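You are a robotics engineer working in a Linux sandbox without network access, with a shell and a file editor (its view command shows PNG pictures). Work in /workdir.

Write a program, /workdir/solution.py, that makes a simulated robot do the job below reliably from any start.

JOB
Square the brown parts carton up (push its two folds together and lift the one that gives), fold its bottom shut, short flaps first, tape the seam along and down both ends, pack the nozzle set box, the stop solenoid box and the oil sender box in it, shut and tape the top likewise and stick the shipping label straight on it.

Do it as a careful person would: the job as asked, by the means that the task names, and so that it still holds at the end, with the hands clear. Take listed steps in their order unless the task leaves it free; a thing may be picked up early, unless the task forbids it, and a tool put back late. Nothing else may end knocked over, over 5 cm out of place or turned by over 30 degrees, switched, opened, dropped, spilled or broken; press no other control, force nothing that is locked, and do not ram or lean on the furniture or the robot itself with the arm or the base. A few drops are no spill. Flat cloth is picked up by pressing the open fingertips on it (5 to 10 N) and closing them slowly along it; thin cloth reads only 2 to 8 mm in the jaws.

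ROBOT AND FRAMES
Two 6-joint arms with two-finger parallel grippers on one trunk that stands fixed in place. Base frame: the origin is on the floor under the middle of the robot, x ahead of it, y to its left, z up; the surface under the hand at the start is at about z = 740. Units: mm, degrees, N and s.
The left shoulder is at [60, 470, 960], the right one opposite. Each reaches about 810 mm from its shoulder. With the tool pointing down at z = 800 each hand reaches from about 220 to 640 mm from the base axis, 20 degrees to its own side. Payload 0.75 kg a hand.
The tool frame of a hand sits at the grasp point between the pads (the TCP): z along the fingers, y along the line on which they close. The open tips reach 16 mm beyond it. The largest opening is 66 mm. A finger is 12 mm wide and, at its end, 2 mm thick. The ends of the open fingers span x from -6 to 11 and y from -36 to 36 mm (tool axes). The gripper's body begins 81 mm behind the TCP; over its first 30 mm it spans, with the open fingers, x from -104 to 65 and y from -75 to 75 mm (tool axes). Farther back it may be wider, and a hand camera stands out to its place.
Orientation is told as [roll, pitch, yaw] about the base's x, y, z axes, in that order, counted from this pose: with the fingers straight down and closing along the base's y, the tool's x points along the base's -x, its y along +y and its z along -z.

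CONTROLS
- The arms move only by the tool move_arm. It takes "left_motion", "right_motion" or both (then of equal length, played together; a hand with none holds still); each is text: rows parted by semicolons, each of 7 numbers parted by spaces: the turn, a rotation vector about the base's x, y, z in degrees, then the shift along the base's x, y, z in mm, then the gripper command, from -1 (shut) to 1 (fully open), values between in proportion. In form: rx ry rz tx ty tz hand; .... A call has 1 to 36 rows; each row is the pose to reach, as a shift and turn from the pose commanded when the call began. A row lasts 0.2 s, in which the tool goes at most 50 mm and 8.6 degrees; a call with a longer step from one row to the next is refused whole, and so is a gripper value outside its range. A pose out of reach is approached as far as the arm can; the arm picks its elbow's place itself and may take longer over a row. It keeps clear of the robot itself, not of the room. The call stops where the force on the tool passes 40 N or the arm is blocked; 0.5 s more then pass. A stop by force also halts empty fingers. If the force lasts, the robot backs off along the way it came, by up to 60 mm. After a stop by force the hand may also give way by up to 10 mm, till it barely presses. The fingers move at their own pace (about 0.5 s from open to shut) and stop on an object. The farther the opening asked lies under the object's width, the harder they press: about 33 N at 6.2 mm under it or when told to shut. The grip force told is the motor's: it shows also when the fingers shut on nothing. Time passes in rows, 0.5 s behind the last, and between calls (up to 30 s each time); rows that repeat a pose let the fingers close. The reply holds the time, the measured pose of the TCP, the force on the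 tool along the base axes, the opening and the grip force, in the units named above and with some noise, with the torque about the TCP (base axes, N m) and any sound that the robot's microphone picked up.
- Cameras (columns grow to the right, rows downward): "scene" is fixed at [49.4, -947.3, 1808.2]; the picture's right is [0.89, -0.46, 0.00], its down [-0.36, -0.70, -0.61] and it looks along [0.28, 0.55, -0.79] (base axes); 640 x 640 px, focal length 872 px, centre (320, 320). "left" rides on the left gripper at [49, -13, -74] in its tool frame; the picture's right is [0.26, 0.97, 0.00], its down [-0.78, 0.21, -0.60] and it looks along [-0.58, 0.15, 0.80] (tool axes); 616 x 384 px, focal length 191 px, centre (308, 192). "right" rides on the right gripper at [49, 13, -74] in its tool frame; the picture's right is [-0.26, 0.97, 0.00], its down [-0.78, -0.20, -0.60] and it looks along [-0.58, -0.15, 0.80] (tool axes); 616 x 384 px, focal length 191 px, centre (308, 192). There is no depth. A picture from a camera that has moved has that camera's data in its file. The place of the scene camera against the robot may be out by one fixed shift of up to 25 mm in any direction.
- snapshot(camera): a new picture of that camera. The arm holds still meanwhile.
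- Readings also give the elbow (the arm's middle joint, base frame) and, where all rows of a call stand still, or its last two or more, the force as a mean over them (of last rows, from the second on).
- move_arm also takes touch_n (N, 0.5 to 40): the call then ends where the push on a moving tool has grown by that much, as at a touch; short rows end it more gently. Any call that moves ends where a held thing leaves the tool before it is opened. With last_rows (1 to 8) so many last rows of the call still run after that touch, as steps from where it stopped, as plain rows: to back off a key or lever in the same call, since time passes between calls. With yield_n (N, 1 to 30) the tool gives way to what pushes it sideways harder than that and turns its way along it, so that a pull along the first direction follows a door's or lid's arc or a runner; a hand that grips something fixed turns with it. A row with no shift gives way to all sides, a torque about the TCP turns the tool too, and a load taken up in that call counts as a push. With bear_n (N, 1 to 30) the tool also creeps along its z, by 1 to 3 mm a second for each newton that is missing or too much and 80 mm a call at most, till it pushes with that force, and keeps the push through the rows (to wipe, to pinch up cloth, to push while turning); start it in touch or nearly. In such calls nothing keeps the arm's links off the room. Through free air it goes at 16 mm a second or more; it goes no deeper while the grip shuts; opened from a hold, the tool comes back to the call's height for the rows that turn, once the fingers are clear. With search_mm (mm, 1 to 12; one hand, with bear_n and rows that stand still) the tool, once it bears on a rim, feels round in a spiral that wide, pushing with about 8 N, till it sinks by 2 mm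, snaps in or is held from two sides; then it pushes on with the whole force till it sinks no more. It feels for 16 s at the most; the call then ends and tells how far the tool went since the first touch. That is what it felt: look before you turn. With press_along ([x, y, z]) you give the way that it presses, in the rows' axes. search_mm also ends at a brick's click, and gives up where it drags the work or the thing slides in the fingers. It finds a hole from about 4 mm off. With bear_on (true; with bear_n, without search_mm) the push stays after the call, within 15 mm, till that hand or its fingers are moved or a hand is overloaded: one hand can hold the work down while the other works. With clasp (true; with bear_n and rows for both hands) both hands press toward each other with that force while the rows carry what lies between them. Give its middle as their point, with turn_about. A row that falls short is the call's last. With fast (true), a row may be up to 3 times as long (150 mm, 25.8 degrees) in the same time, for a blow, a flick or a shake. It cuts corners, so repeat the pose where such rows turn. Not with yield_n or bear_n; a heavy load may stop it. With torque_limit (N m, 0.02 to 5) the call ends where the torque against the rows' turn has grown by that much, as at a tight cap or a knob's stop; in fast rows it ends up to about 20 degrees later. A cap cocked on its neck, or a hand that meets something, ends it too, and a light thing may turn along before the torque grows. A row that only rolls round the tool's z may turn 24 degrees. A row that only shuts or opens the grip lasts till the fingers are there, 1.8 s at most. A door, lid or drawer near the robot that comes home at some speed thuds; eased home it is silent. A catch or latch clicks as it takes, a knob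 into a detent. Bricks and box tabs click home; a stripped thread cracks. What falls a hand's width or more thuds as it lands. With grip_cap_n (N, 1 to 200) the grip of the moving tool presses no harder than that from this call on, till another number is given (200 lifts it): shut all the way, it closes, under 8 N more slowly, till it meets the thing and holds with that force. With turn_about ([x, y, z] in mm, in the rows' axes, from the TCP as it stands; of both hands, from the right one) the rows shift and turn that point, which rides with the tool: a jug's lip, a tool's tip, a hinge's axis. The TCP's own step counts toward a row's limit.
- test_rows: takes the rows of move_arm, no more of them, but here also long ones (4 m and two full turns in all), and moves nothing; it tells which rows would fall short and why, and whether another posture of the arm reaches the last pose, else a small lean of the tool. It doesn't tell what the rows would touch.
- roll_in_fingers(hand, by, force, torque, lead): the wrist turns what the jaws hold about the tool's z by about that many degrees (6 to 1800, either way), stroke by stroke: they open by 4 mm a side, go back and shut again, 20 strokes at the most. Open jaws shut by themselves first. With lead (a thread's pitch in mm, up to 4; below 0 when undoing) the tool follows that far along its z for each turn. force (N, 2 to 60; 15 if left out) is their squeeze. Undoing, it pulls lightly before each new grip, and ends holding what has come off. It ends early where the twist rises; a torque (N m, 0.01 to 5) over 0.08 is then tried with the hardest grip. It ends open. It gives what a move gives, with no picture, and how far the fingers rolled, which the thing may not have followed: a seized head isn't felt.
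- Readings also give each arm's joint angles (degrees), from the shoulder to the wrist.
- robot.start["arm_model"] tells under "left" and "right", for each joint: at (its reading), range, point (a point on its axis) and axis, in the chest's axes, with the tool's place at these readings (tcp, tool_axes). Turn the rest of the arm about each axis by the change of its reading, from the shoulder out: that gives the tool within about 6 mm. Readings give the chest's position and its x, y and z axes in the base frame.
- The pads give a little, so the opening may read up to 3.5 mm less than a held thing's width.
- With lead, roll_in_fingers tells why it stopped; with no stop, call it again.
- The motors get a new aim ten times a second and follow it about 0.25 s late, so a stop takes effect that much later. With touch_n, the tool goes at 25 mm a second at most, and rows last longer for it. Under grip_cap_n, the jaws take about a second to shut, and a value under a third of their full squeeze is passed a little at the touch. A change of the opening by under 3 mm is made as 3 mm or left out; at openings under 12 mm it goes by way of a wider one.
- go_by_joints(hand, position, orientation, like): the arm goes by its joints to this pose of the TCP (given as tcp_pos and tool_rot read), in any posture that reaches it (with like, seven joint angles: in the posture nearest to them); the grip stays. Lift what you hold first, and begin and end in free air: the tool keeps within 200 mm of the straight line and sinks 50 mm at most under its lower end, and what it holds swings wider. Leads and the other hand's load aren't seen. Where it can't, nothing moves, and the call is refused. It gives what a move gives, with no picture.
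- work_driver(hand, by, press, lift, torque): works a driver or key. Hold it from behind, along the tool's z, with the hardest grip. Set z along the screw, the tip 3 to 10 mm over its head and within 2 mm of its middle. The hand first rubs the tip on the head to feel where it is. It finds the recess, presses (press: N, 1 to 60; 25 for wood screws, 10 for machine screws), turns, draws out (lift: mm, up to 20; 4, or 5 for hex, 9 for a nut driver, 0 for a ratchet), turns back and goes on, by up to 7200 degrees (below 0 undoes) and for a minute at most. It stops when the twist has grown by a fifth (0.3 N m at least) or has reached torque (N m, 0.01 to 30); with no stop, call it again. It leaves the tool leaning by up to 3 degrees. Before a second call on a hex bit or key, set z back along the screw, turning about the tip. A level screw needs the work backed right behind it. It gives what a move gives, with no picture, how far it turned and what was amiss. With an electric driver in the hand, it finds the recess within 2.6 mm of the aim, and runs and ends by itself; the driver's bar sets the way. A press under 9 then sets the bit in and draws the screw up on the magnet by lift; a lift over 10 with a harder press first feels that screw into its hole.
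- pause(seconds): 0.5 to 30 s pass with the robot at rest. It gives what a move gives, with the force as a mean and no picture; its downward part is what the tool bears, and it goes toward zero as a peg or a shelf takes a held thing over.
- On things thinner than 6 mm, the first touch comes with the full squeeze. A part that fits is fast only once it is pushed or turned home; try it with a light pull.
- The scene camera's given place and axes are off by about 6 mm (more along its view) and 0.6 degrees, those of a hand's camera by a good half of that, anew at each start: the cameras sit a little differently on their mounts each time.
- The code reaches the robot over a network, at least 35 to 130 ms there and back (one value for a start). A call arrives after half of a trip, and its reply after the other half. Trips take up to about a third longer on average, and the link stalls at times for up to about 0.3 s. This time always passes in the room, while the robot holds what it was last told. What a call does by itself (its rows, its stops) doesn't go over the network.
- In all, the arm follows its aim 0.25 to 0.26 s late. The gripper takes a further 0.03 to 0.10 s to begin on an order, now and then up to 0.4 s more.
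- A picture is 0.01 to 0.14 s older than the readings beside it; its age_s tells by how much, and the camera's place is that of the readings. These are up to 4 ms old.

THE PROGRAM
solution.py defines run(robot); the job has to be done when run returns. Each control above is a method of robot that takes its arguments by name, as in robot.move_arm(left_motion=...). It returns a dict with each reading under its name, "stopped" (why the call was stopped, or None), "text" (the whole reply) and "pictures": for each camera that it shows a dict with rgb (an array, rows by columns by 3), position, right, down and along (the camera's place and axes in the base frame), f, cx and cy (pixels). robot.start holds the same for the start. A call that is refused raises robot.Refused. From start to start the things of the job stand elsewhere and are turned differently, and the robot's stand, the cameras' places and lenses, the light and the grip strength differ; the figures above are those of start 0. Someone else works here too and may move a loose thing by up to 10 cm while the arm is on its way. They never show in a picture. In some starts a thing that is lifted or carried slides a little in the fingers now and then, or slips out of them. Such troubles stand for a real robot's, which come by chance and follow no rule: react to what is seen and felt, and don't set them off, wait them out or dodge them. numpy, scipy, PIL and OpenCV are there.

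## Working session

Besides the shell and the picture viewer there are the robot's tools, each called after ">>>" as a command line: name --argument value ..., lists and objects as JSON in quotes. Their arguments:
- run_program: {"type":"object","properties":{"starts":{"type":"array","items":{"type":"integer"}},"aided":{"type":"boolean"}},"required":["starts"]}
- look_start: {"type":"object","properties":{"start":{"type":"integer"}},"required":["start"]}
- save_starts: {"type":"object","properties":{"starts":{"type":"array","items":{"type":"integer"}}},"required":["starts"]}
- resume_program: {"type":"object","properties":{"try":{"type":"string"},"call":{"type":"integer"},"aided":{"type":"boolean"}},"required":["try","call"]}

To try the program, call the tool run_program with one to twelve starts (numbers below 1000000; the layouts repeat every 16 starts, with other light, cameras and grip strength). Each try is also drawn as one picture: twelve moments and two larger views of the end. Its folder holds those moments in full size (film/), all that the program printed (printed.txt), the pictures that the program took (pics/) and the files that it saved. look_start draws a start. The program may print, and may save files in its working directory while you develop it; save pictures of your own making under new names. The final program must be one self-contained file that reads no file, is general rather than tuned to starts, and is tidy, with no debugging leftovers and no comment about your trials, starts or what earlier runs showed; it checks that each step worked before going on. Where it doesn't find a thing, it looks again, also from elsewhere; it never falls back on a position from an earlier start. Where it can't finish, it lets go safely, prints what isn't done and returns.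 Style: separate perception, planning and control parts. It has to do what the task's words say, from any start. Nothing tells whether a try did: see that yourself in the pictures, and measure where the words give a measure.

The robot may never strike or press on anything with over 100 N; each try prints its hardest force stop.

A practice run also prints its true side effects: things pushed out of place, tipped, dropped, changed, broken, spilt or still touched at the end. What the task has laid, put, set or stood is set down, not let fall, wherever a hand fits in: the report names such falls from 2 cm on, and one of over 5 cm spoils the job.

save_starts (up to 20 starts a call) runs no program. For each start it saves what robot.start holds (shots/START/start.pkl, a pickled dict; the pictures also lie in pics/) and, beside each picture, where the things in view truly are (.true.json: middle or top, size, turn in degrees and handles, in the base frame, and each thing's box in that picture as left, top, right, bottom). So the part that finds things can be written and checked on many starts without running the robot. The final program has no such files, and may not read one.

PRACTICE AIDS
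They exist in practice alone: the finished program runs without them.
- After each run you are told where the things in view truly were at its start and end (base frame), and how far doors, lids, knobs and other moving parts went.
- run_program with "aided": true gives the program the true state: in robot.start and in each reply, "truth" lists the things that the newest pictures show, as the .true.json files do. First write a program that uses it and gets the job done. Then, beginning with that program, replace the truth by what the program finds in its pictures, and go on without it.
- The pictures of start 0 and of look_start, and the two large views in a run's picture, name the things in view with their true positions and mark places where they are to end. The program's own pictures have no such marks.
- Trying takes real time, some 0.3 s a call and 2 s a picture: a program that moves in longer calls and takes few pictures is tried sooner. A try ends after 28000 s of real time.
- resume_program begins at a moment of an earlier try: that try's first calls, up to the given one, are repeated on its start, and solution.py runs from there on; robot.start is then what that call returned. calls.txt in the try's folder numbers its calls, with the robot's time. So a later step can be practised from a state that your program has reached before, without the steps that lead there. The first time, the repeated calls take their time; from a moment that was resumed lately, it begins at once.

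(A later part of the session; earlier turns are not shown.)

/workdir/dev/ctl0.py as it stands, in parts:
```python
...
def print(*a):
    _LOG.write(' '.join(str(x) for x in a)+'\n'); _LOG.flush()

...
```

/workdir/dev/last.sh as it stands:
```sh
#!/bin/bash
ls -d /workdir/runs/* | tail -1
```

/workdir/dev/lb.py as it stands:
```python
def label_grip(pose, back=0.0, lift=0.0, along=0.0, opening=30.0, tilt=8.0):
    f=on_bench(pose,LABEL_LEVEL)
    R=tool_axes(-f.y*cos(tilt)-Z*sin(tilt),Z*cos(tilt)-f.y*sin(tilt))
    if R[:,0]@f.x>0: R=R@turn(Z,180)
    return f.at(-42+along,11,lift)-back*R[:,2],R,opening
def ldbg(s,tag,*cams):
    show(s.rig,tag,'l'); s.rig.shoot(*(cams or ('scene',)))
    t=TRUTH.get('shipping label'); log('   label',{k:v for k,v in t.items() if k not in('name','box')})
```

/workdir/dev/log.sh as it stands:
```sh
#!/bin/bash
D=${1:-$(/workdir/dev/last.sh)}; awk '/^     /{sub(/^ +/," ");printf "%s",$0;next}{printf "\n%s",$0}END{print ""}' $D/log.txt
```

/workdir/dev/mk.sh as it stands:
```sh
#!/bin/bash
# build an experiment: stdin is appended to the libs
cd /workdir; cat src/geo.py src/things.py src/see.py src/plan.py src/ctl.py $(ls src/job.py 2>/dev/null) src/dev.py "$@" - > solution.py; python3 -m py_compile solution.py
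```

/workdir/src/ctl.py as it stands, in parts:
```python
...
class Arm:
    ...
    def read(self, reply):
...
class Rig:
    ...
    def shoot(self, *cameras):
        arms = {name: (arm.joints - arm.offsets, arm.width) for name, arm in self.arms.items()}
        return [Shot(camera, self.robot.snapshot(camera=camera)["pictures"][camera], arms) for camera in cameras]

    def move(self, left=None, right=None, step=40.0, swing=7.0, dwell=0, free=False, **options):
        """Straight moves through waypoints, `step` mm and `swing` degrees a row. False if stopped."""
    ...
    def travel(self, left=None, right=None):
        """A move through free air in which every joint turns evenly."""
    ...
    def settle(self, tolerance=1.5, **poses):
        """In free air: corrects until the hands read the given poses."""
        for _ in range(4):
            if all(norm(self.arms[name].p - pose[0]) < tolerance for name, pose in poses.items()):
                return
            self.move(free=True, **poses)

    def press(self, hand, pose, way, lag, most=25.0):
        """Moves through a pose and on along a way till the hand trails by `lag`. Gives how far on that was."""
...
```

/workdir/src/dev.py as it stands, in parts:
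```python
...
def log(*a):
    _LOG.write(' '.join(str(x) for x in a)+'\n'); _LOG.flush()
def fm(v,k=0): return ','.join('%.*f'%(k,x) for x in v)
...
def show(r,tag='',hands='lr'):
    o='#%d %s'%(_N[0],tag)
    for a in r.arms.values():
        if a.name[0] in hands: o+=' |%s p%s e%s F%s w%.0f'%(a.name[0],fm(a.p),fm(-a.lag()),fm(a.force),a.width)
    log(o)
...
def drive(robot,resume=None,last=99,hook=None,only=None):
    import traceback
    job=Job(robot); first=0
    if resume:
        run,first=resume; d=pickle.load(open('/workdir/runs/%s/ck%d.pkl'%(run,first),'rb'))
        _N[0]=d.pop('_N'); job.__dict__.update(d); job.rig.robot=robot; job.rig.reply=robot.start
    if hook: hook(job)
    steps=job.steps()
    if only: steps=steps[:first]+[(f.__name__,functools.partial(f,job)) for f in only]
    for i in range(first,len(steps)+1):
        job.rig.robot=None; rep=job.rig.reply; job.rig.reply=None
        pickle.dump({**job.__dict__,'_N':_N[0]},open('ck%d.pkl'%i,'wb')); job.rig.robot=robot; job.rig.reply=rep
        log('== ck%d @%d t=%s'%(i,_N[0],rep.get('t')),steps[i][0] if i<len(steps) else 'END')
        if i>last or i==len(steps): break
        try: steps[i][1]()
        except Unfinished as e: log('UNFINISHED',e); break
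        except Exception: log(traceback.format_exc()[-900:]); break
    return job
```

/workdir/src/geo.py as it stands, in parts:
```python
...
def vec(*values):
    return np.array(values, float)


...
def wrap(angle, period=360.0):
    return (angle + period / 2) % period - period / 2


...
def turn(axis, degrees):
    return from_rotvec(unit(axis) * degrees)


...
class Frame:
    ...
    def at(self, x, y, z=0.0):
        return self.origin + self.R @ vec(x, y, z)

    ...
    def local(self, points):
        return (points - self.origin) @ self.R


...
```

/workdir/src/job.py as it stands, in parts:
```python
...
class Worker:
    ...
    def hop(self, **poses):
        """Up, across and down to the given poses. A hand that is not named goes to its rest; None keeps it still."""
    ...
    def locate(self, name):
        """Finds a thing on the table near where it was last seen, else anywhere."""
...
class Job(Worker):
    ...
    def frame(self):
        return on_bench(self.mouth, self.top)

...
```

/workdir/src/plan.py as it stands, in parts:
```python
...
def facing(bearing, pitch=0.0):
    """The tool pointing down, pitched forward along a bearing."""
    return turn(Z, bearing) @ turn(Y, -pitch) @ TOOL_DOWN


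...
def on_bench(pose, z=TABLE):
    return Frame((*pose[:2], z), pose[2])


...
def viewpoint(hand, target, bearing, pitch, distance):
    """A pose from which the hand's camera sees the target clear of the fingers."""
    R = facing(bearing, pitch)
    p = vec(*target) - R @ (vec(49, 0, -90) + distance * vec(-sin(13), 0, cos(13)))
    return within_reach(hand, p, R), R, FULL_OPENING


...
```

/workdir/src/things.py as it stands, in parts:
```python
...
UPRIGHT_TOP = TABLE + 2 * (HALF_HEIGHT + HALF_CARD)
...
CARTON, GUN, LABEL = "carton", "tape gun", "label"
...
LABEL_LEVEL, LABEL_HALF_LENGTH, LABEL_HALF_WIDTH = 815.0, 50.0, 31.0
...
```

View /tmp/m.png

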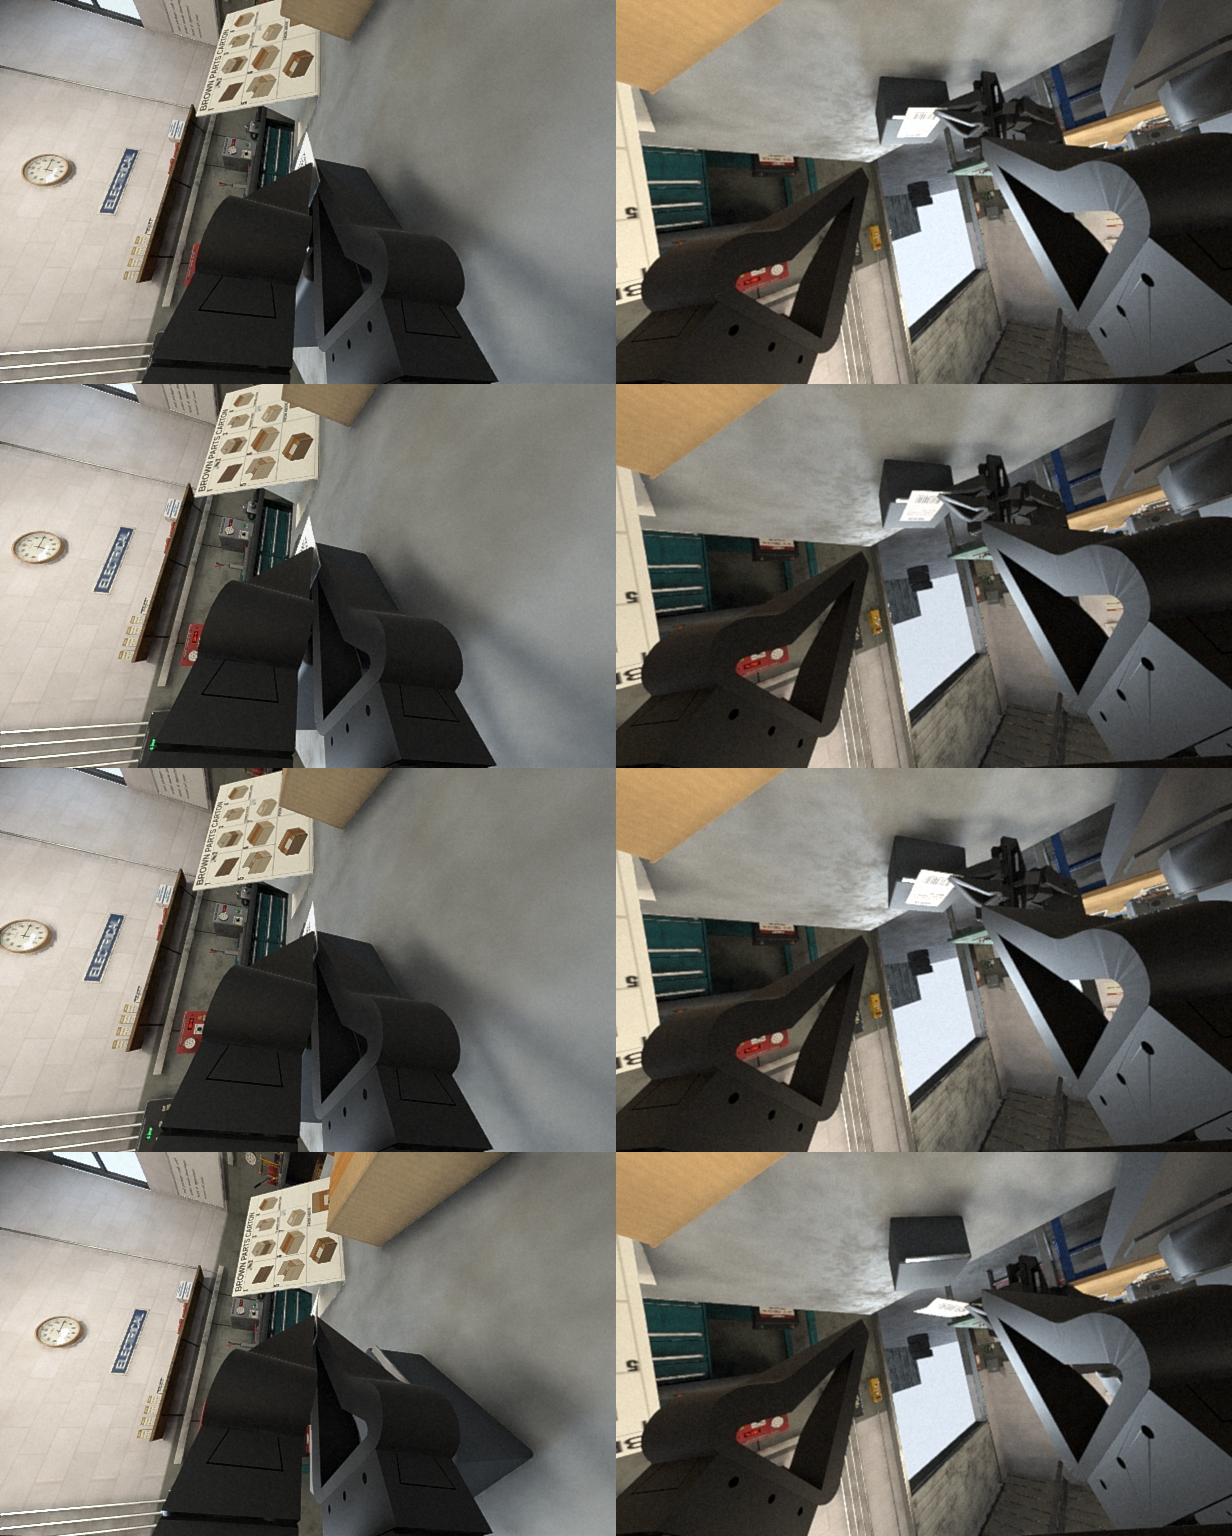

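```bash
cd /workdir; python3 - <<'EOF'
s=open('dev/lb.py').read()
s=s[:s.index('def ldbg')]+'''def ldbg(s,tag,*cams):
    show(s.rig,tag,'l'); s.rig.shoot(*(cams or ('right',)))
    t=TRUTH.get('shipping label'); f=TRUTH.get('label feeder'); log('     label',fm(t['centre']),t['yaw'],t['tilt'],t['foot_top_z'],'feeder',fm(f['centre']),f['yaw'],f['tilt'])
'''
open('dev/lb.py','w').write(s)
EOF
dev/mk.sh dev/lb.py <<'EOF'
def pick(s):
    s.locate(LABEL); P=s.poses[LABEL]; move=s.rig.move
    s.hop(left=label_grip(P,60,20,-10),right=viewpoint('right',on_bench(P,815).at(-30,0),60,50,330))
    s.rig.settle(left=label_grip(P,30))
    move(left=label_grip(P),step=8,free=True); s.rig.settle(left=label_grip(P))
    move(left=(None,None,0),dwell=4); ldbg(s,'shut')
def peel(s):
    P=s.poses[LABEL]; move=s.rig.move
    for a,h in ((2,7),(7,14),(14,22),(22,31),(34,44),(46,58),(58,72),(70,86),(70,110)):
        move(left=label_grip(P,0,h,a,0),step=3); ldbg(s,'%d,%d'%(a,h))
    s.rig.shoot('left','scene')
def run(robot): drive(robot,resume=('093_start2',23),only=[pick,peel])
EOF
```

```text
(no output)
```

>>> resume_program --try "093_start2" --call 449 --aided true

```text
start 2: the program ran to its end; ended at 671 s after 32 calls; force stops 0; side effects: pk label is still touched; picture: runs/095_start2/film.png
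truly, at the start (base frame, mm): brown parts carton middle [390.0, -63.0, 742.0], turned -94.0 degrees; nozzle set box middle [224.0, 260.0, 756.0], turned 66.0 degrees; brown parts carton inside top [346.0, -60.0, 813.0], turned -94.0 degrees; stop solenoid box middle [317.0, 104.0, 762.0], turned -113.0 degrees; oil sender box middle [335.0, 281.0, 760.0], turned -20.0 degrees; shipping label middle [449.0, 228.0, 815.0], turned -58.0 degrees; label feeder middle [477.0, 245.0, 777.0], turned -58.0 degrees; brown parts carton left bottom flap middle [310.0, -28.0, 748.0], turned to 0.0 degrees (shut 90.0, open 0.0); brown parts carton front bottom flap middle [304.0, -57.0, 742.0], turned to 0.0 degrees (shut 90.0, open 0.0); brown parts carton back bottom flap middle [294.0, -197.0, 751.0], turned to 0.0 degrees (shut 90.0, open 0.0); brown parts carton left wall middle [393.0, -33.0, 748.0], turned to 2.0 degrees (shut 90.0, open 0.0); brown parts carton back wall middle [381.0, -203.0, 751.0], turned to 178.0 degrees (shut 90.0, open 0.0); brown parts carton left top flap middle [475.0, -39.0, 748.0], turned to 0.0 degrees (shut 90.0, open 0.0); brown parts carton front top flap middle [477.0, -70.0, 742.0], turned to 0.0 degrees (shut 90.0, open 0.0); brown parts carton back top flap middle [467.0, -209.0, 751.0], turned to 0.0 degrees (shut 90.0, open 0.0)
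truly, at the end (base frame, mm): brown parts carton middle [384.0, -9.0, 792.0], turned -21.0 degrees; shipping label middle [505.0, 267.0, 914.0], turned -58.0 degrees; brown parts carton front top flap middle [371.0, -43.0, 843.0], turned to 90.3 degrees (shut 90.0, open 0.0); brown parts carton left top flap middle [299.0, -52.0, 839.0], turned to 90.0 degrees (shut 90.0, open 0.0); label feeder middle [479.0, 247.0, 777.0], turned -59.0 degrees; brown parts carton left wall middle [265.0, -40.0, 792.0], turned to 88.2 degrees (shut 90.0, open 0.0); brown parts carton back top flap middle [349.0, -112.0, 843.0], turned to 90.1 degrees (shut 90.0, open 0.0); brown parts carton right top flap middle [421.0, -102.0, 839.0], turned to 90.0 degrees (shut 90.0, open 0.0); brown parts carton back wall middle [336.0, -145.0, 792.0], turned to 91.8 degrees (shut 90.0, open 0.0)
truly, parts that move: brown parts carton left bottom flap turns from 90 (shut) to 0 (open) degrees: 0 at the start, 0 to 0 on the way, 0 at the end; brown parts carton front bottom flap turns from 90 (shut) to 0 (open) degrees: 0 at the start, 0 to 0 on the way, 0 at the end; brown parts carton back bottom flap turns from 90 (shut) to 0 (open) degrees: 0 at the start, 0 to 0 on the way, 0 at the end; brown parts carton left wall turns from 90 (shut) to 0 (open) degrees: 2 at the start, 2 to 88.2 on the way, 88.2 at the end; brown parts carton back wall turns from 90 (shut) to 0 (open) degrees: 178 at the start, 91.8 to 178 on the way, 91.8 at the end; brown parts carton left top flap turns from 90 (shut) to 0 (open) degrees: 0 at the start, 0 to 90 on the way, 90 at the end; brown parts carton front top flap turns from 90 (shut) to 0 (open) degrees: 0 at the start, 0 to 90.3 on the way, 90.3 at the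 end; brown parts carton back top flap turns from 90 (shut) to 0 (open) degrees: 0 at the start, 0 to 90.1 on the way, 90.1 at the end
```

```bash
cd /workdir; dev/log.sh | cut -c1-200; python3 - <<'EOF'
import cv2,glob,numpy as np
d='runs/095_start2'
fs=sorted(glob.glob(d+'/pics/*right.png'),key=lambda f:int(f.split('/')[-1].split('_')[0]))[-10:]
ims=[cv2.resize(cv2.imread(f)[70:190,260:390],None,fx=2,fy=2,interpolation=cv2.INTER_CUBIC)[::-1,::-1] for f in fs]
cv2.imwrite('/tmp/m.png',np.vstack([np.hstack(ims[:5]),np.hstack(ims[5:])]))
EOF
```

```text
== ck23 @449 t=641.8 pick
#453 locate label -> None 450,234,32 err 1,6,0
#460 shut |l p406,220,815 e-1,-1,0 F2,-1,0 w0 label 449,228,817 -58.0 1 [815.0, 819.0] feeder 477,245,777 -58.0 0
== ck24 @461 t=655.2 peel
#462 2,7 |l p406,221,819 e-4,-1,-3 F-1,-1,-5 w0 label 449,228,819 -58.0 6 [815.0, 822.0] feeder 477,245,777 -58.0 0
#464 7,14 |l p406,222,823 e-8,-3,-6 F-2,-2,-8 w0 label 450,228,821 -58.0 9 [815.0, 826.0] feeder 477,245,777 -58.0 0
#466 14,22 |l p407,223,825 e-13,-6,-12 F-12,0,-10 w0 label 450,229,822 -59.0 10 [815.0, 829.0] feeder 477,246,778 -58.0 0
#468 22,31 |l p427,233,846 e-0,-0,0 F-2,-0,-4 w0 label 468,241,837 -57.0 18 [822.0, 852.0] feeder 479,247,777 -59.0 0
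#470 34,44 |l p438,239,858 e1,-1,-1 F-2,0,-4 w0 label 479,247,849 -57.0 18 [834.0, 864.0] feeder 479,247,777 -59.0 0
#472 46,58 |l p448,245,873 e1,-0,-0 F-2,-1,-4 w0 label 489,253,863 -57.0 18 [848.0, 878.0] feeder 479,247,777 -59.0 0
#474 58,72 |l p458,253,888 e1,0,1 F-1,-1,-5 w0 label 499,261,879 -57.0 18 [864.0, 894.0] feeder 479,247,777 -59.0 0
#476 70,86 |l p468,258,901 e1,-0,0 F-1,0,-4 w0 label 510,266,892 -57.0 18 [877.0, 907.0] feeder 479,247,777 -59.0 0
#478 70,110 |l p465,259,923 e-3,1,-2 F3,-1,-4 w0 label 505,267,914 -57.0 19 [899.0, 929.0] feeder 479,247,777 -59.0 0
== ck25 @481 t=671.0 END
```

View /tmp/m.png

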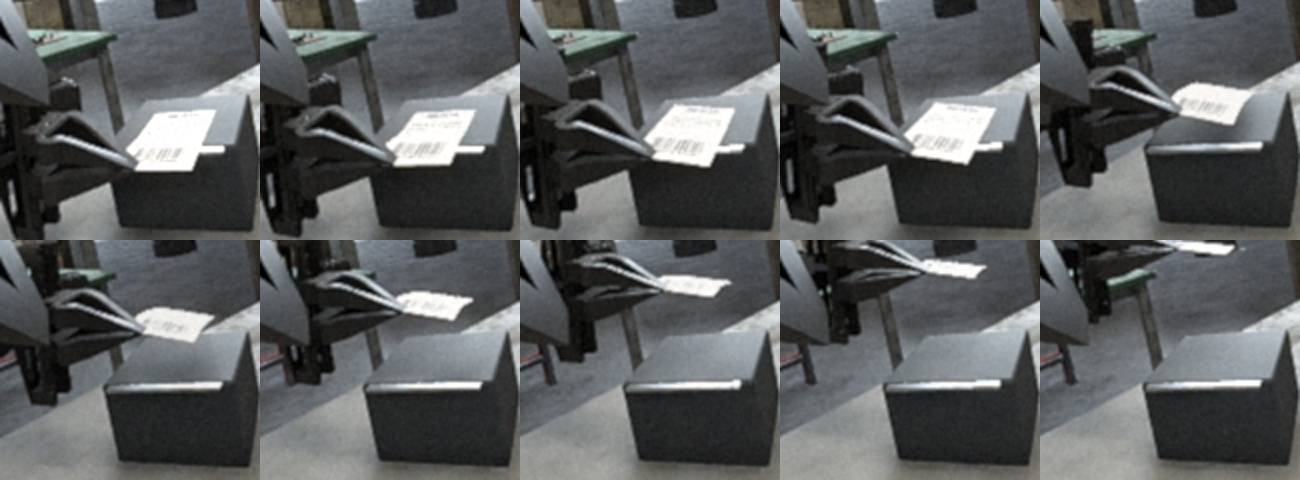

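```bash
cd /workdir; python3 - <<'EOF'
s=open('dev/lb.py').read()
s=s.replace("    return f.at(-42+along,11,lift)-back*R[:,2],R,opening","    R=turn(Z,15)@R\n    return f.at(-43+along,11,lift)-back*R[:,2],R,opening")
open('dev/lb.py','w').write(s)
EOF
dev/mk.sh dev/lb.py <<'EOF'
def pick(s):
    s.locate(LABEL); P=s.poses[LABEL]; move=s.rig.move
    s.hop(left=label_grip(P,60,20,-10),right=viewpoint('right',on_bench(P,815).at(-30,0),60,50,330))
    s.rig.settle(left=label_grip(P,30))
    move(left=label_grip(P),step=8,free=True); s.rig.settle(left=label_grip(P))
    move(left=(None,None,0),dwell=4); ldbg(s,'shut')
def peel(s):
    P=s.poses[LABEL]; move=s.rig.move
    for a,h in ((0,4),(0,8),(0,8),(0,12),(0,12),(0,16),(0,16),(0,20),(0,20),(0,24),(0,28),(0,32),(0,50)):
        move(left=label_grip(P,0,h,a,0),step=2,dwell=2); ldbg(s,'%d,%d'%(a,h))
    s.rig.shoot('left','scene')
def run(robot): drive(robot,resume=('093_start2',23),only=[pick,peel])
EOF
```

```text
(no output)
```

>>> resume_program --try "093_start2" --call 449 --aided true

```text
start 2: the program ran to its end; ended at 677 s after 42 calls; force stops 0; side effects: pk label is still touched; picture: runs/096_start2/film.png
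truly, at the start (base frame, mm): brown parts carton middle [390.0, -63.0, 742.0], turned -94.0 degrees; nozzle set box middle [224.0, 260.0, 756.0], turned 66.0 degrees; brown parts carton inside top [346.0, -60.0, 813.0], turned -94.0 degrees; stop solenoid box middle [317.0, 104.0, 762.0], turned -113.0 degrees; oil sender box middle [335.0, 281.0, 760.0], turned -20.0 degrees; shipping label middle [449.0, 228.0, 815.0], turned -58.0 degrees; label feeder middle [477.0, 245.0, 777.0], turned -58.0 degrees; brown parts carton left bottom flap middle [310.0, -28.0, 748.0], turned to 0.0 degrees (shut 90.0, open 0.0); brown parts carton front bottom flap middle [304.0, -57.0, 742.0], turned to 0.0 degrees (shut 90.0, open 0.0); brown parts carton back bottom flap middle [294.0, -197.0, 751.0], turned to 0.0 degrees (shut 90.0, open 0.0); brown parts carton left wall middle [393.0, -33.0, 748.0], turned to 2.0 degrees (shut 90.0, open 0.0); brown parts carton back wall middle [381.0, -203.0, 751.0], turned to 178.0 degrees (shut 90.0, open 0.0); brown parts carton left top flap middle [475.0, -39.0, 748.0], turned to 0.0 degrees (shut 90.0, open 0.0); brown parts carton front top flap middle [477.0, -70.0, 742.0], turned to 0.0 degrees (shut 90.0, open 0.0); brown parts carton back top flap middle [467.0, -209.0, 751.0], turned to 0.0 degrees (shut 90.0, open 0.0)
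truly, at the end (base frame, mm): brown parts carton middle [384.0, -9.0, 792.0], turned -21.0 degrees; shipping label middle [444.0, 231.0, 852.0], turned -58.0 degrees; label feeder middle [477.0, 245.0, 777.0], turned -58.0 degrees; brown parts carton front top flap middle [371.0, -43.0, 843.0], turned to 90.3 degrees (shut 90.0, open 0.0); brown parts carton left top flap middle [299.0, -52.0, 839.0], turned to 90.0 degrees (shut 90.0, open 0.0); brown parts carton left wall middle [265.0, -40.0, 792.0], turned to 88.2 degrees (shut 90.0, open 0.0); brown parts carton back top flap middle [349.0, -112.0, 843.0], turned to 90.1 degrees (shut 90.0, open 0.0); brown parts carton right top flap middle [421.0, -102.0, 839.0], turned to 90.0 degrees (shut 90.0, open 0.0); brown parts carton back wall middle [336.0, -145.0, 792.0], turned to 91.8 degrees (shut 90.0, open 0.0)
truly, parts that move: brown parts carton left bottom flap turns from 90 (shut) to 0 (open) degrees: 0 at the start, 0 to 0 on the way, 0 at the end; brown parts carton front bottom flap turns from 90 (shut) to 0 (open) degrees: 0 at the start, 0 to 0 on the way, 0 at the end; brown parts carton back bottom flap turns from 90 (shut) to 0 (open) degrees: 0 at the start, 0 to 0 on the way, 0 at the end; brown parts carton left wall turns from 90 (shut) to 0 (open) degrees: 2 at the start, 2 to 88.2 on the way, 88.2 at the end; brown parts carton back wall turns from 90 (shut) to 0 (open) degrees: 178 at the start, 91.8 to 178 on the way, 91.8 at the end; brown parts carton left top flap turns from 90 (shut) to 0 (open) degrees: 0 at the start, 0 to 90 on the way, 90 at the end; brown parts carton front top flap turns from 90 (shut) to 0 (open) degrees: 0 at the start, 0 to 90.3 on the way, 90.3 at the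 end; brown parts carton back top flap turns from 90 (shut) to 0 (open) degrees: 0 at the start, 0 to 90.1 on the way, 90.1 at the end
```

```bash
cd /workdir; dev/log.sh | cut -c1-200
```

```text
== ck23 @449 t=641.8 pick
#453 locate label -> None 450,234,32 err 1,6,0
#462 shut |l p408,219,816 e0,-0,1 F-1,2,1 w0 label 449,228,817 -58.0 0 [815.0, 819.0] feeder 477,245,777 -58.0 0
== ck24 @463 t=657.4 peel
#464 0,4 |l p406,221,817 e-1,0,-2 F2,-1,-6 w0 label 447,229,818 -58.0 2 [815.0, 820.0] feeder 477,245,777 -58.0 0
#466 0,8 |l p406,221,820 e-1,0,-3 F1,-1,-6 w0 label 447,229,819 -58.0 6 [815.0, 824.0] feeder 477,245,777 -58.0 0
#468 0,8 |l p406,221,820 e-1,0,-3 F0,-0,-6 w0 label 447,229,819 -58.0 7 [815.0, 824.0] feeder 477,245,777 -58.0 0
#470 0,12 |l p406,221,824 e-1,1,-3 F-0,-1,-6 w0 label 447,230,822 -58.0 8 [815.0, 828.0] feeder 477,245,777 -58.0 0
#472 0,12 |l p406,222,825 e-1,1,-2 F1,-1,-6 w0 label 447,230,822 -58.0 9 [815.0, 828.0] feeder 477,245,777 -58.0 0
#474 0,16 |l p406,222,828 e-1,1,-3 F2,-0,-5 w0 label 447,230,823 -58.0 10 [815.0, 831.0] feeder 477,245,777 -58.0 0
#476 0,16 |l p406,222,828 e-2,1,-3 F-0,-2,-5 w0 label 447,230,823 -58.0 10 [815.0, 832.0] feeder 477,245,777 -58.0 0
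#478 0,20 |l p406,222,832 e-1,1,-3 F2,1,-6 w0 label 446,230,826 -58.0 12 [815.0, 836.0] feeder 477,245,777 -58.0 0
#480 0,20 |l p406,222,832 e-2,2,-3 F2,-0,-6 w0 label 446,230,826 -58.0 12 [815.0, 836.0] feeder 477,245,777 -58.0 0
#482 0,24 |l p405,222,836 e-2,1,-3 F0,-2,-6 w0 label 445,230,827 -58.0 14 [815.0, 840.0] feeder 477,245,777 -58.0 0
#484 0,28 |l p405,223,840 e-2,2,-3 F0,-0,-5 w0 label 445,231,830 -58.0 16 [816.0, 844.0] feeder 477,245,777 -58.0 0
#486 0,32 |l p406,222,843 e-1,1,-4 F2,-1,-6 w0 label 445,230,832 -58.0 16 [818.0, 846.0] feeder 477,245,777 -58.0 0
#488 0,50 |l p405,222,863 e-2,2,-2 F1,-1,-6 w0 label 444,231,852 -58.0 16 [839.0, 866.0] feeder 477,245,777 -58.0 0
== ck25 @491 t=676.7 END
```

```bash
cd /workdir; cat >> dev/lb.py <<'EOF'
def ldbg(s,tag,*cams):
    show(s.rig,tag); s.rig.shoot(*(cams or ('scene',)))
    t=TRUTH.get('shipping label'); m=s.frame(); log('     label',fm(m.local(vec(*t['centre']))),wrap(t['yaw']+90-m.yaw),t['tilt'],t['foot_top_z'],'C',fm(m.local(vec(*TRUTH['carton']['centre']))))
def label_presser(mouth,along,height,opening=50):
    return mouth.at(along,35,height),facing(mouth.yaw+90,20),opening
EOF
dev/mk.sh dev/lb.py <<'EOF'
def lay(s):
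    P=s.poses[LABEL]; move=s.rig.move; m=s.frame(); T=vec(*m.at(0,35)[:2],m.yaw); H=UPRIGHT_TOP-LABEL_LEVEL
    move(left=label_grip(P,0,110,0,0),step=15,free=True)
    s.rig.travel(left=label_grip(T,0,H+70,0,0),right=viewpoint('right',m.at(0,35,0),m.yaw+90,50,260))
    s.rig.settle(left=label_grip(T,0,H+40,3,0)); ldbg(s,'over','right','scene')
    for h,a in ((25,3),(15,1),(5,0),(1,0)):
        move(left=label_grip(T,0,H+h,a,0),step=3,dwell=1); ldbg(s,'h%d'%h,'right')
def stick(s):
    move=s.rig.move; m=s.frame(); T=vec(*m.at(0,35)[:2],m.yaw); H=UPRIGHT_TOP-LABEL_LEVEL
    s.rig.travel(right=label_presser(m,19,60)); move(right=label_presser(m,19,10),free=True)
    s.rig.press('right',label_presser(m,19,0),-Z,7); ldbg(s,'pressed','scene','left')
    move(left=label_grip(T,0,H+8,0,10),dwell=3); ldbg(s,'opened','scene','left')
    for b in (12,24,50):
        move(left=label_grip(T,b,H+8-0.14*b,0,10),step=4); ldbg(s,'back%d'%b,'scene','left')
    move(right=label_presser(m,19,30),free=True)
    s.hop(right=viewpoint('right',m.at(0,35,0),m.yaw+90,50,260)); ldbg(s,'free','right')
    s.rig.travel(right=label_presser(m,6,60))
    for e in (6,-6,-19):
        move(right=label_presser(m,e,10),free=True); s.rig.press('right',label_presser(m,e,0),-Z,7);move(right=label_presser(m,e,10),free=True)
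    s.hop(right=viewpoint('right',m.at(0,35,0),m.yaw+90,50,260)); ldbg(s,'done','right')
def run(robot): drive(robot,resume=('096_start2',25),only=[lay,stick])
EOF
```

```text
(no output)
```

>>> resume_program --try "096_start2" --call 491 --aided true

```text
start 2: the program ran to its end; ended at 677 s after 0 calls; force stops 0; side effects: pk label is still touched; picture: runs/097_start2/film.png
truly, at the start (base frame, mm): brown parts carton middle [390.0, -63.0, 742.0], turned -94.0 degrees; nozzle set box middle [224.0, 260.0, 756.0], turned 66.0 degrees; brown parts carton inside top [346.0, -60.0, 813.0], turned -94.0 degrees; stop solenoid box middle [317.0, 104.0, 762.0], turned -113.0 degrees; oil sender box middle [335.0, 281.0, 760.0], turned -20.0 degrees; shipping label middle [449.0, 228.0, 815.0], turned -58.0 degrees; label feeder middle [477.0, 245.0, 777.0], turned -58.0 degrees; brown parts carton left bottom flap middle [310.0, -28.0, 748.0], turned to 0.0 degrees (shut 90.0, open 0.0); brown parts carton front bottom flap middle [304.0, -57.0, 742.0], turned to 0.0 degrees (shut 90.0, open 0.0); brown parts carton back bottom flap middle [294.0, -197.0, 751.0], turned to 0.0 degrees (shut 90.0, open 0.0); brown parts carton left wall middle [393.0, -33.0, 748.0], turned to 2.0 degrees (shut 90.0, open 0.0); brown parts carton back wall middle [381.0, -203.0, 751.0], turned to 178.0 degrees (shut 90.0, open 0.0); brown parts carton left top flap middle [475.0, -39.0, 748.0], turned to 0.0 degrees (shut 90.0, open 0.0); brown parts carton front top flap middle [477.0, -70.0, 742.0], turned to 0.0 degrees (shut 90.0, open 0.0); brown parts carton back top flap middle [467.0, -209.0, 751.0], turned to 0.0 degrees (shut 90.0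, open 0.0)
truly, at the end (base frame, mm): brown parts carton middle [384.0, -9.0, 792.0], turned -21.0 degrees; shipping label middle [444.0, 231.0, 852.0], turned -58.0 degrees; label feeder middle [477.0, 245.0, 777.0], turned -58.0 degrees; brown parts carton front top flap middle [371.0, -43.0, 843.0], turned to 90.3 degrees (shut 90.0, open 0.0); brown parts carton left top flap middle [299.0, -52.0, 839.0], turned to 90.0 degrees (shut 90.0, open 0.0); brown parts carton left wall middle [265.0, -40.0, 792.0], turned to 88.2 degrees (shut 90.0, open 0.0); brown parts carton back top flap middle [349.0, -112.0, 843.0], turned to 90.1 degrees (shut 90.0, open 0.0); brown parts carton right top flap middle [421.0, -102.0, 839.0], turned to 90.0 degrees (shut 90.0, open 0.0); brown parts carton back wall middle [336.0, -145.0, 792.0], turned to 91.8 degrees (shut 90.0, open 0.0)
truly, parts that move: brown parts carton left bottom flap turns from 90 (shut) to 0 (open) degrees: 0 at the start, 0 to 0 on the way, 0 at the end; brown parts carton front bottom flap turns from 90 (shut) to 0 (open) degrees: 0 at the start, 0 to 0 on the way, 0 at the end; brown parts carton back bottom flap turns from 90 (shut) to 0 (open) degrees: 0 at the start, 0 to 0 on the way, 0 at the end; brown parts carton left wall turns from 90 (shut) to 0 (open) degrees: 2 at the start, 2 to 88.2 on the way, 88.2 at the end; brown parts carton back wall turns from 90 (shut) to 0 (open) degrees: 178 at the start, 91.8 to 178 on the way, 91.8 at the end; brown parts carton left top flap turns from 90 (shut) to 0 (open) degrees: 0 at the start, 0 to 90 on the way, 90 at the end; brown parts carton front top flap turns from 90 (shut) to 0 (open) degrees: 0 at the start, 0 to 90.3 on the way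, 90.3 at the end; brown parts carton back top flap turns from 90 (shut) to 0 (open) degrees: 0 at the start, 0 to 90.1 on the way, 90.1 at the end
```

```bash
cd /workdir; sed -i 's/steps=steps\[:first\]+\[/steps=(steps*3)[:first]+[/' src/dev.py solution.py; grep -c "steps\*3" solution.py
```

```text
1
```

>>> resume_program --try "096_start2" --call 491 --aided true

```text
start 2: the program ran to its end; ended at 725 s after 52 calls; force stops 0; side effects: none; picture: runs/098_start2/film.png
truly, at the start (base frame, mm): brown parts carton middle [390.0, -63.0, 742.0], turned -94.0 degrees; nozzle set box middle [224.0, 260.0, 756.0], turned 66.0 degrees; brown parts carton inside top [346.0, -60.0, 813.0], turned -94.0 degrees; stop solenoid box middle [317.0, 104.0, 762.0], turned -113.0 degrees; oil sender box middle [335.0, 281.0, 760.0], turned -20.0 degrees; shipping label middle [449.0, 228.0, 815.0], turned -58.0 degrees; label feeder middle [477.0, 245.0, 777.0], turned -58.0 degrees; brown parts carton left bottom flap middle [310.0, -28.0, 748.0], turned to 0.0 degrees (shut 90.0, open 0.0); brown parts carton front bottom flap middle [304.0, -57.0, 742.0], turned to 0.0 degrees (shut 90.0, open 0.0); brown parts carton back bottom flap middle [294.0, -197.0, 751.0], turned to 0.0 degrees (shut 90.0, open 0.0); brown parts carton left wall middle [393.0, -33.0, 748.0], turned to 2.0 degrees (shut 90.0, open 0.0); brown parts carton back wall middle [381.0, -203.0, 751.0], turned to 178.0 degrees (shut 90.0, open 0.0); brown parts carton left top flap middle [475.0, -39.0, 748.0], turned to 0.0 degrees (shut 90.0, open 0.0); brown parts carton front top flap middle [477.0, -70.0, 742.0], turned to 0.0 degrees (shut 90.0, open 0.0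); brown parts carton back top flap middle [467.0, -209.0, 751.0], turned to 0.0 degrees (shut 90.0, open 0.0)
truly, at the end (base frame, mm): brown parts carton middle [387.0, -7.0, 792.0], turned -22.0 degrees; shipping label middle [377.0, -41.0, 845.0], turned -111.0 degrees; brown parts carton back top flap middle [351.0, -109.0, 843.0], turned to 89.9 degrees (shut 90.0, open 0.0); brown parts carton back wall middle [338.0, -142.0, 792.0], turned to 91.8 degrees (shut 90.0, open 0.0); brown parts carton right top flap middle [424.0, -100.0, 839.0], turned to 90.0 degrees (shut 90.0, open 0.0); brown parts carton left top flap middle [301.0, -49.0, 839.0], turned to 90.0 degrees (shut 90.0, open 0.0); brown parts carton front top flap middle [374.0, -40.0, 843.0], turned to 90.3 degrees (shut 90.0, open 0.0); brown parts carton right wall middle [457.0, -112.0, 792.0], turned to 88.2 degrees (shut 90.0, open 0.0); brown parts carton left wall middle [268.0, -37.0, 792.0], turned to 88.2 degrees (shut 90.0, open 0.0); label feeder middle [477.0, 245.0, 777.0], turned -58.0 degrees; blue tape gun middle [414.0, -511.0, 769.0], turned 23.0 degrees; leaflet middle [701.0, -273.0, 873.0], turned -88.0 degrees
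truly, parts that move: brown parts carton left bottom flap turns from 90 (shut) to 0 (open) degrees: 0 at the start, 0 to 0 on the way, 0 at the end; brown parts carton front bottom flap turns from 90 (shut) to 0 (open) degrees: 0 at the start, 0 to 0 on the way, 0 at the end; brown parts carton back bottom flap turns from 90 (shut) to 0 (open) degrees: 0 at the start, 0 to 0 on the way, 0 at the end; brown parts carton left wall turns from 90 (shut) to 0 (open) degrees: 2 at the start, 2 to 88.2 on the way, 88.2 at the end; brown parts carton back wall turns from 90 (shut) to 0 (open) degrees: 178 at the start, 91.8 to 178 on the way, 91.8 at the end; brown parts carton left top flap turns from 90 (shut) to 0 (open) degrees: 0 at the start, 0 to 90 on the way, 90 at the end; brown parts carton front top flap turns from 90 (shut) to 0 (open) degrees: 0 at the start, 0 to 90.3 on the way, 90.3 at the end; brown parts carton back top flap turns from 90 (shut) to 0 (open) degrees: 0 at the start, 0 to 90.1 on the way, 89.9 at the end
```

```bash
cd /workdir; dev/log.sh | cut -c1-220; python3 - <<'EOF'
import cv2,glob,numpy as np
d='runs/098_start2'
fs=sorted(glob.glob(d+'/pics/*right.png'),key=lambda f:int(f.split('/')[-1].split('_')[0]))
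ims=[cv2.resize(cv2.imread(f)[30:190,220:420],None,fx=1.6,fy=1.6,interpolation=cv2.INTER_CUBIC)[::-1,::-1] for f in fs]
fs=sorted(glob.glob(d+'/pics/*scene.png'),key=lambda f:int(f.split('/')[-1].split('_')[0]))
ims+=[cv2.resize(cv2.imread(f)[240:400,280:480],None,fx=1.6,fy=1.6,interpolation=cv2.INTER_CUBIC) for f in fs[1:]]
print(len(ims))
cv2.imwrite('/tmp/m.png',np.vstack([np.hstack(ims[i:i+4]) for i in range(0,12,4)]))
EOF
```

```text
== ck25 @491 t=676.9 lay
#497 over |l p344,-16,886 e-0,-0,-0 F-3,3,3 w0 |r p329,-162,947 e-0,-1,0 F4,3,-2 w66 label 2,31,30 -0.3412611599536035 15 [861.0, 888.0] C -3,67,-52
#500 h25 |l p342,-17,869 e0,-1,-1 F-2,2,2 w0 |r p328,-162,947 e-1,-1,0 F2,3,-1 w66 label 1,29,14 -0.3412611599536035 15 [844.0, 871.0] C -3,67,-52
#502 h15 |l p341,-17,861 e1,-2,2 F-0,-0,2 w0 |r p328,-162,947 e-1,-2,0 F2,3,-1 w66 label 1,29,10 -0.3412611599536035 11 [844.0, 863.0] C -3,67,-52
#504 h5 |l p340,-16,857 e2,-2,7 F-4,7,9 w0 |r p328,-162,947 e-1,-2,0 F2,3,-2 w66 label 0,29,6 -0.3412611599536035 9 [844.0, 858.0] C -2,66,-52
#506 h1 |l p341,-17,857 e2,-3,11 F-4,9,12 w0 |r p328,-162,947 e-1,-2,0 F2,3,-0 w66 label 0,28,6 -0.3412611599536035 9 [844.0, 858.0] C -2,66,-52
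== ck26 @507 t=690.4 stick
#510 pressed |l p342,-17,856 e3,-3,11 F-4,7,11 w0 |r p394,-43,851 e1,3,14 F-4,-6,20 w50 label 1,29,8 -1.3412611599536035 20 [844.0, 859.0] C -2,65,-52
#513 opened |l p342,-15,860 e3,-1,8 F6,-3,2 w10 |r p394,-43,848 e1,4,11 F-2,-1,14 w50 label 2,31,8 -0.3412611599536035 0 [844.0, 859.0] C -2,65,-52
#516 back12 |l p338,-4,857 e-2,-1,5 F4,-4,-1 w10 |r p394,-43,848 e1,4,11 F-2,-1,14 w50 label 2,30,6 -0.3412611599536035 0 [844.0, 855.0] C -2,65,-52
#519 back24 |l p338,8,853 e-3,-1,1 F3,-4,-2 w10 |r p394,-43,848 e1,4,11 F-2,-2,14 w50 label 2,30,6 -0.3412611599536035 0 [844.0, 855.0] C -2,65,-52
#522 back50 |l p341,35,849 e-3,0,-4 F4,-3,-4 w10 |r p394,-43,848 e1,4,11 F-3,-2,16 w50 label 2,30,6 -0.3412611599536035 0 [844.0, 855.0] C -2,65,-52
#528 free |l p300,330,1014 e0,0,0 F2,-1,-2 w66 |r p329,-166,942 e-0,-0,-0 F1,2,3 w66 label 1,30,0 -0.3412611599536035 0 [844.0, 846.0] C -2,65,-52
#542 done |l p300,330,1016 e1,1,3 F2,-1,-1 w66 |r p329,-165,941 e-0,-0,-0 F1,1,3 w66 label 2,35,0 -0.3412611599536035 0 [845.0, 846.0] C -1,70,-52
== ck27 @543 t=725.2 END
13
```

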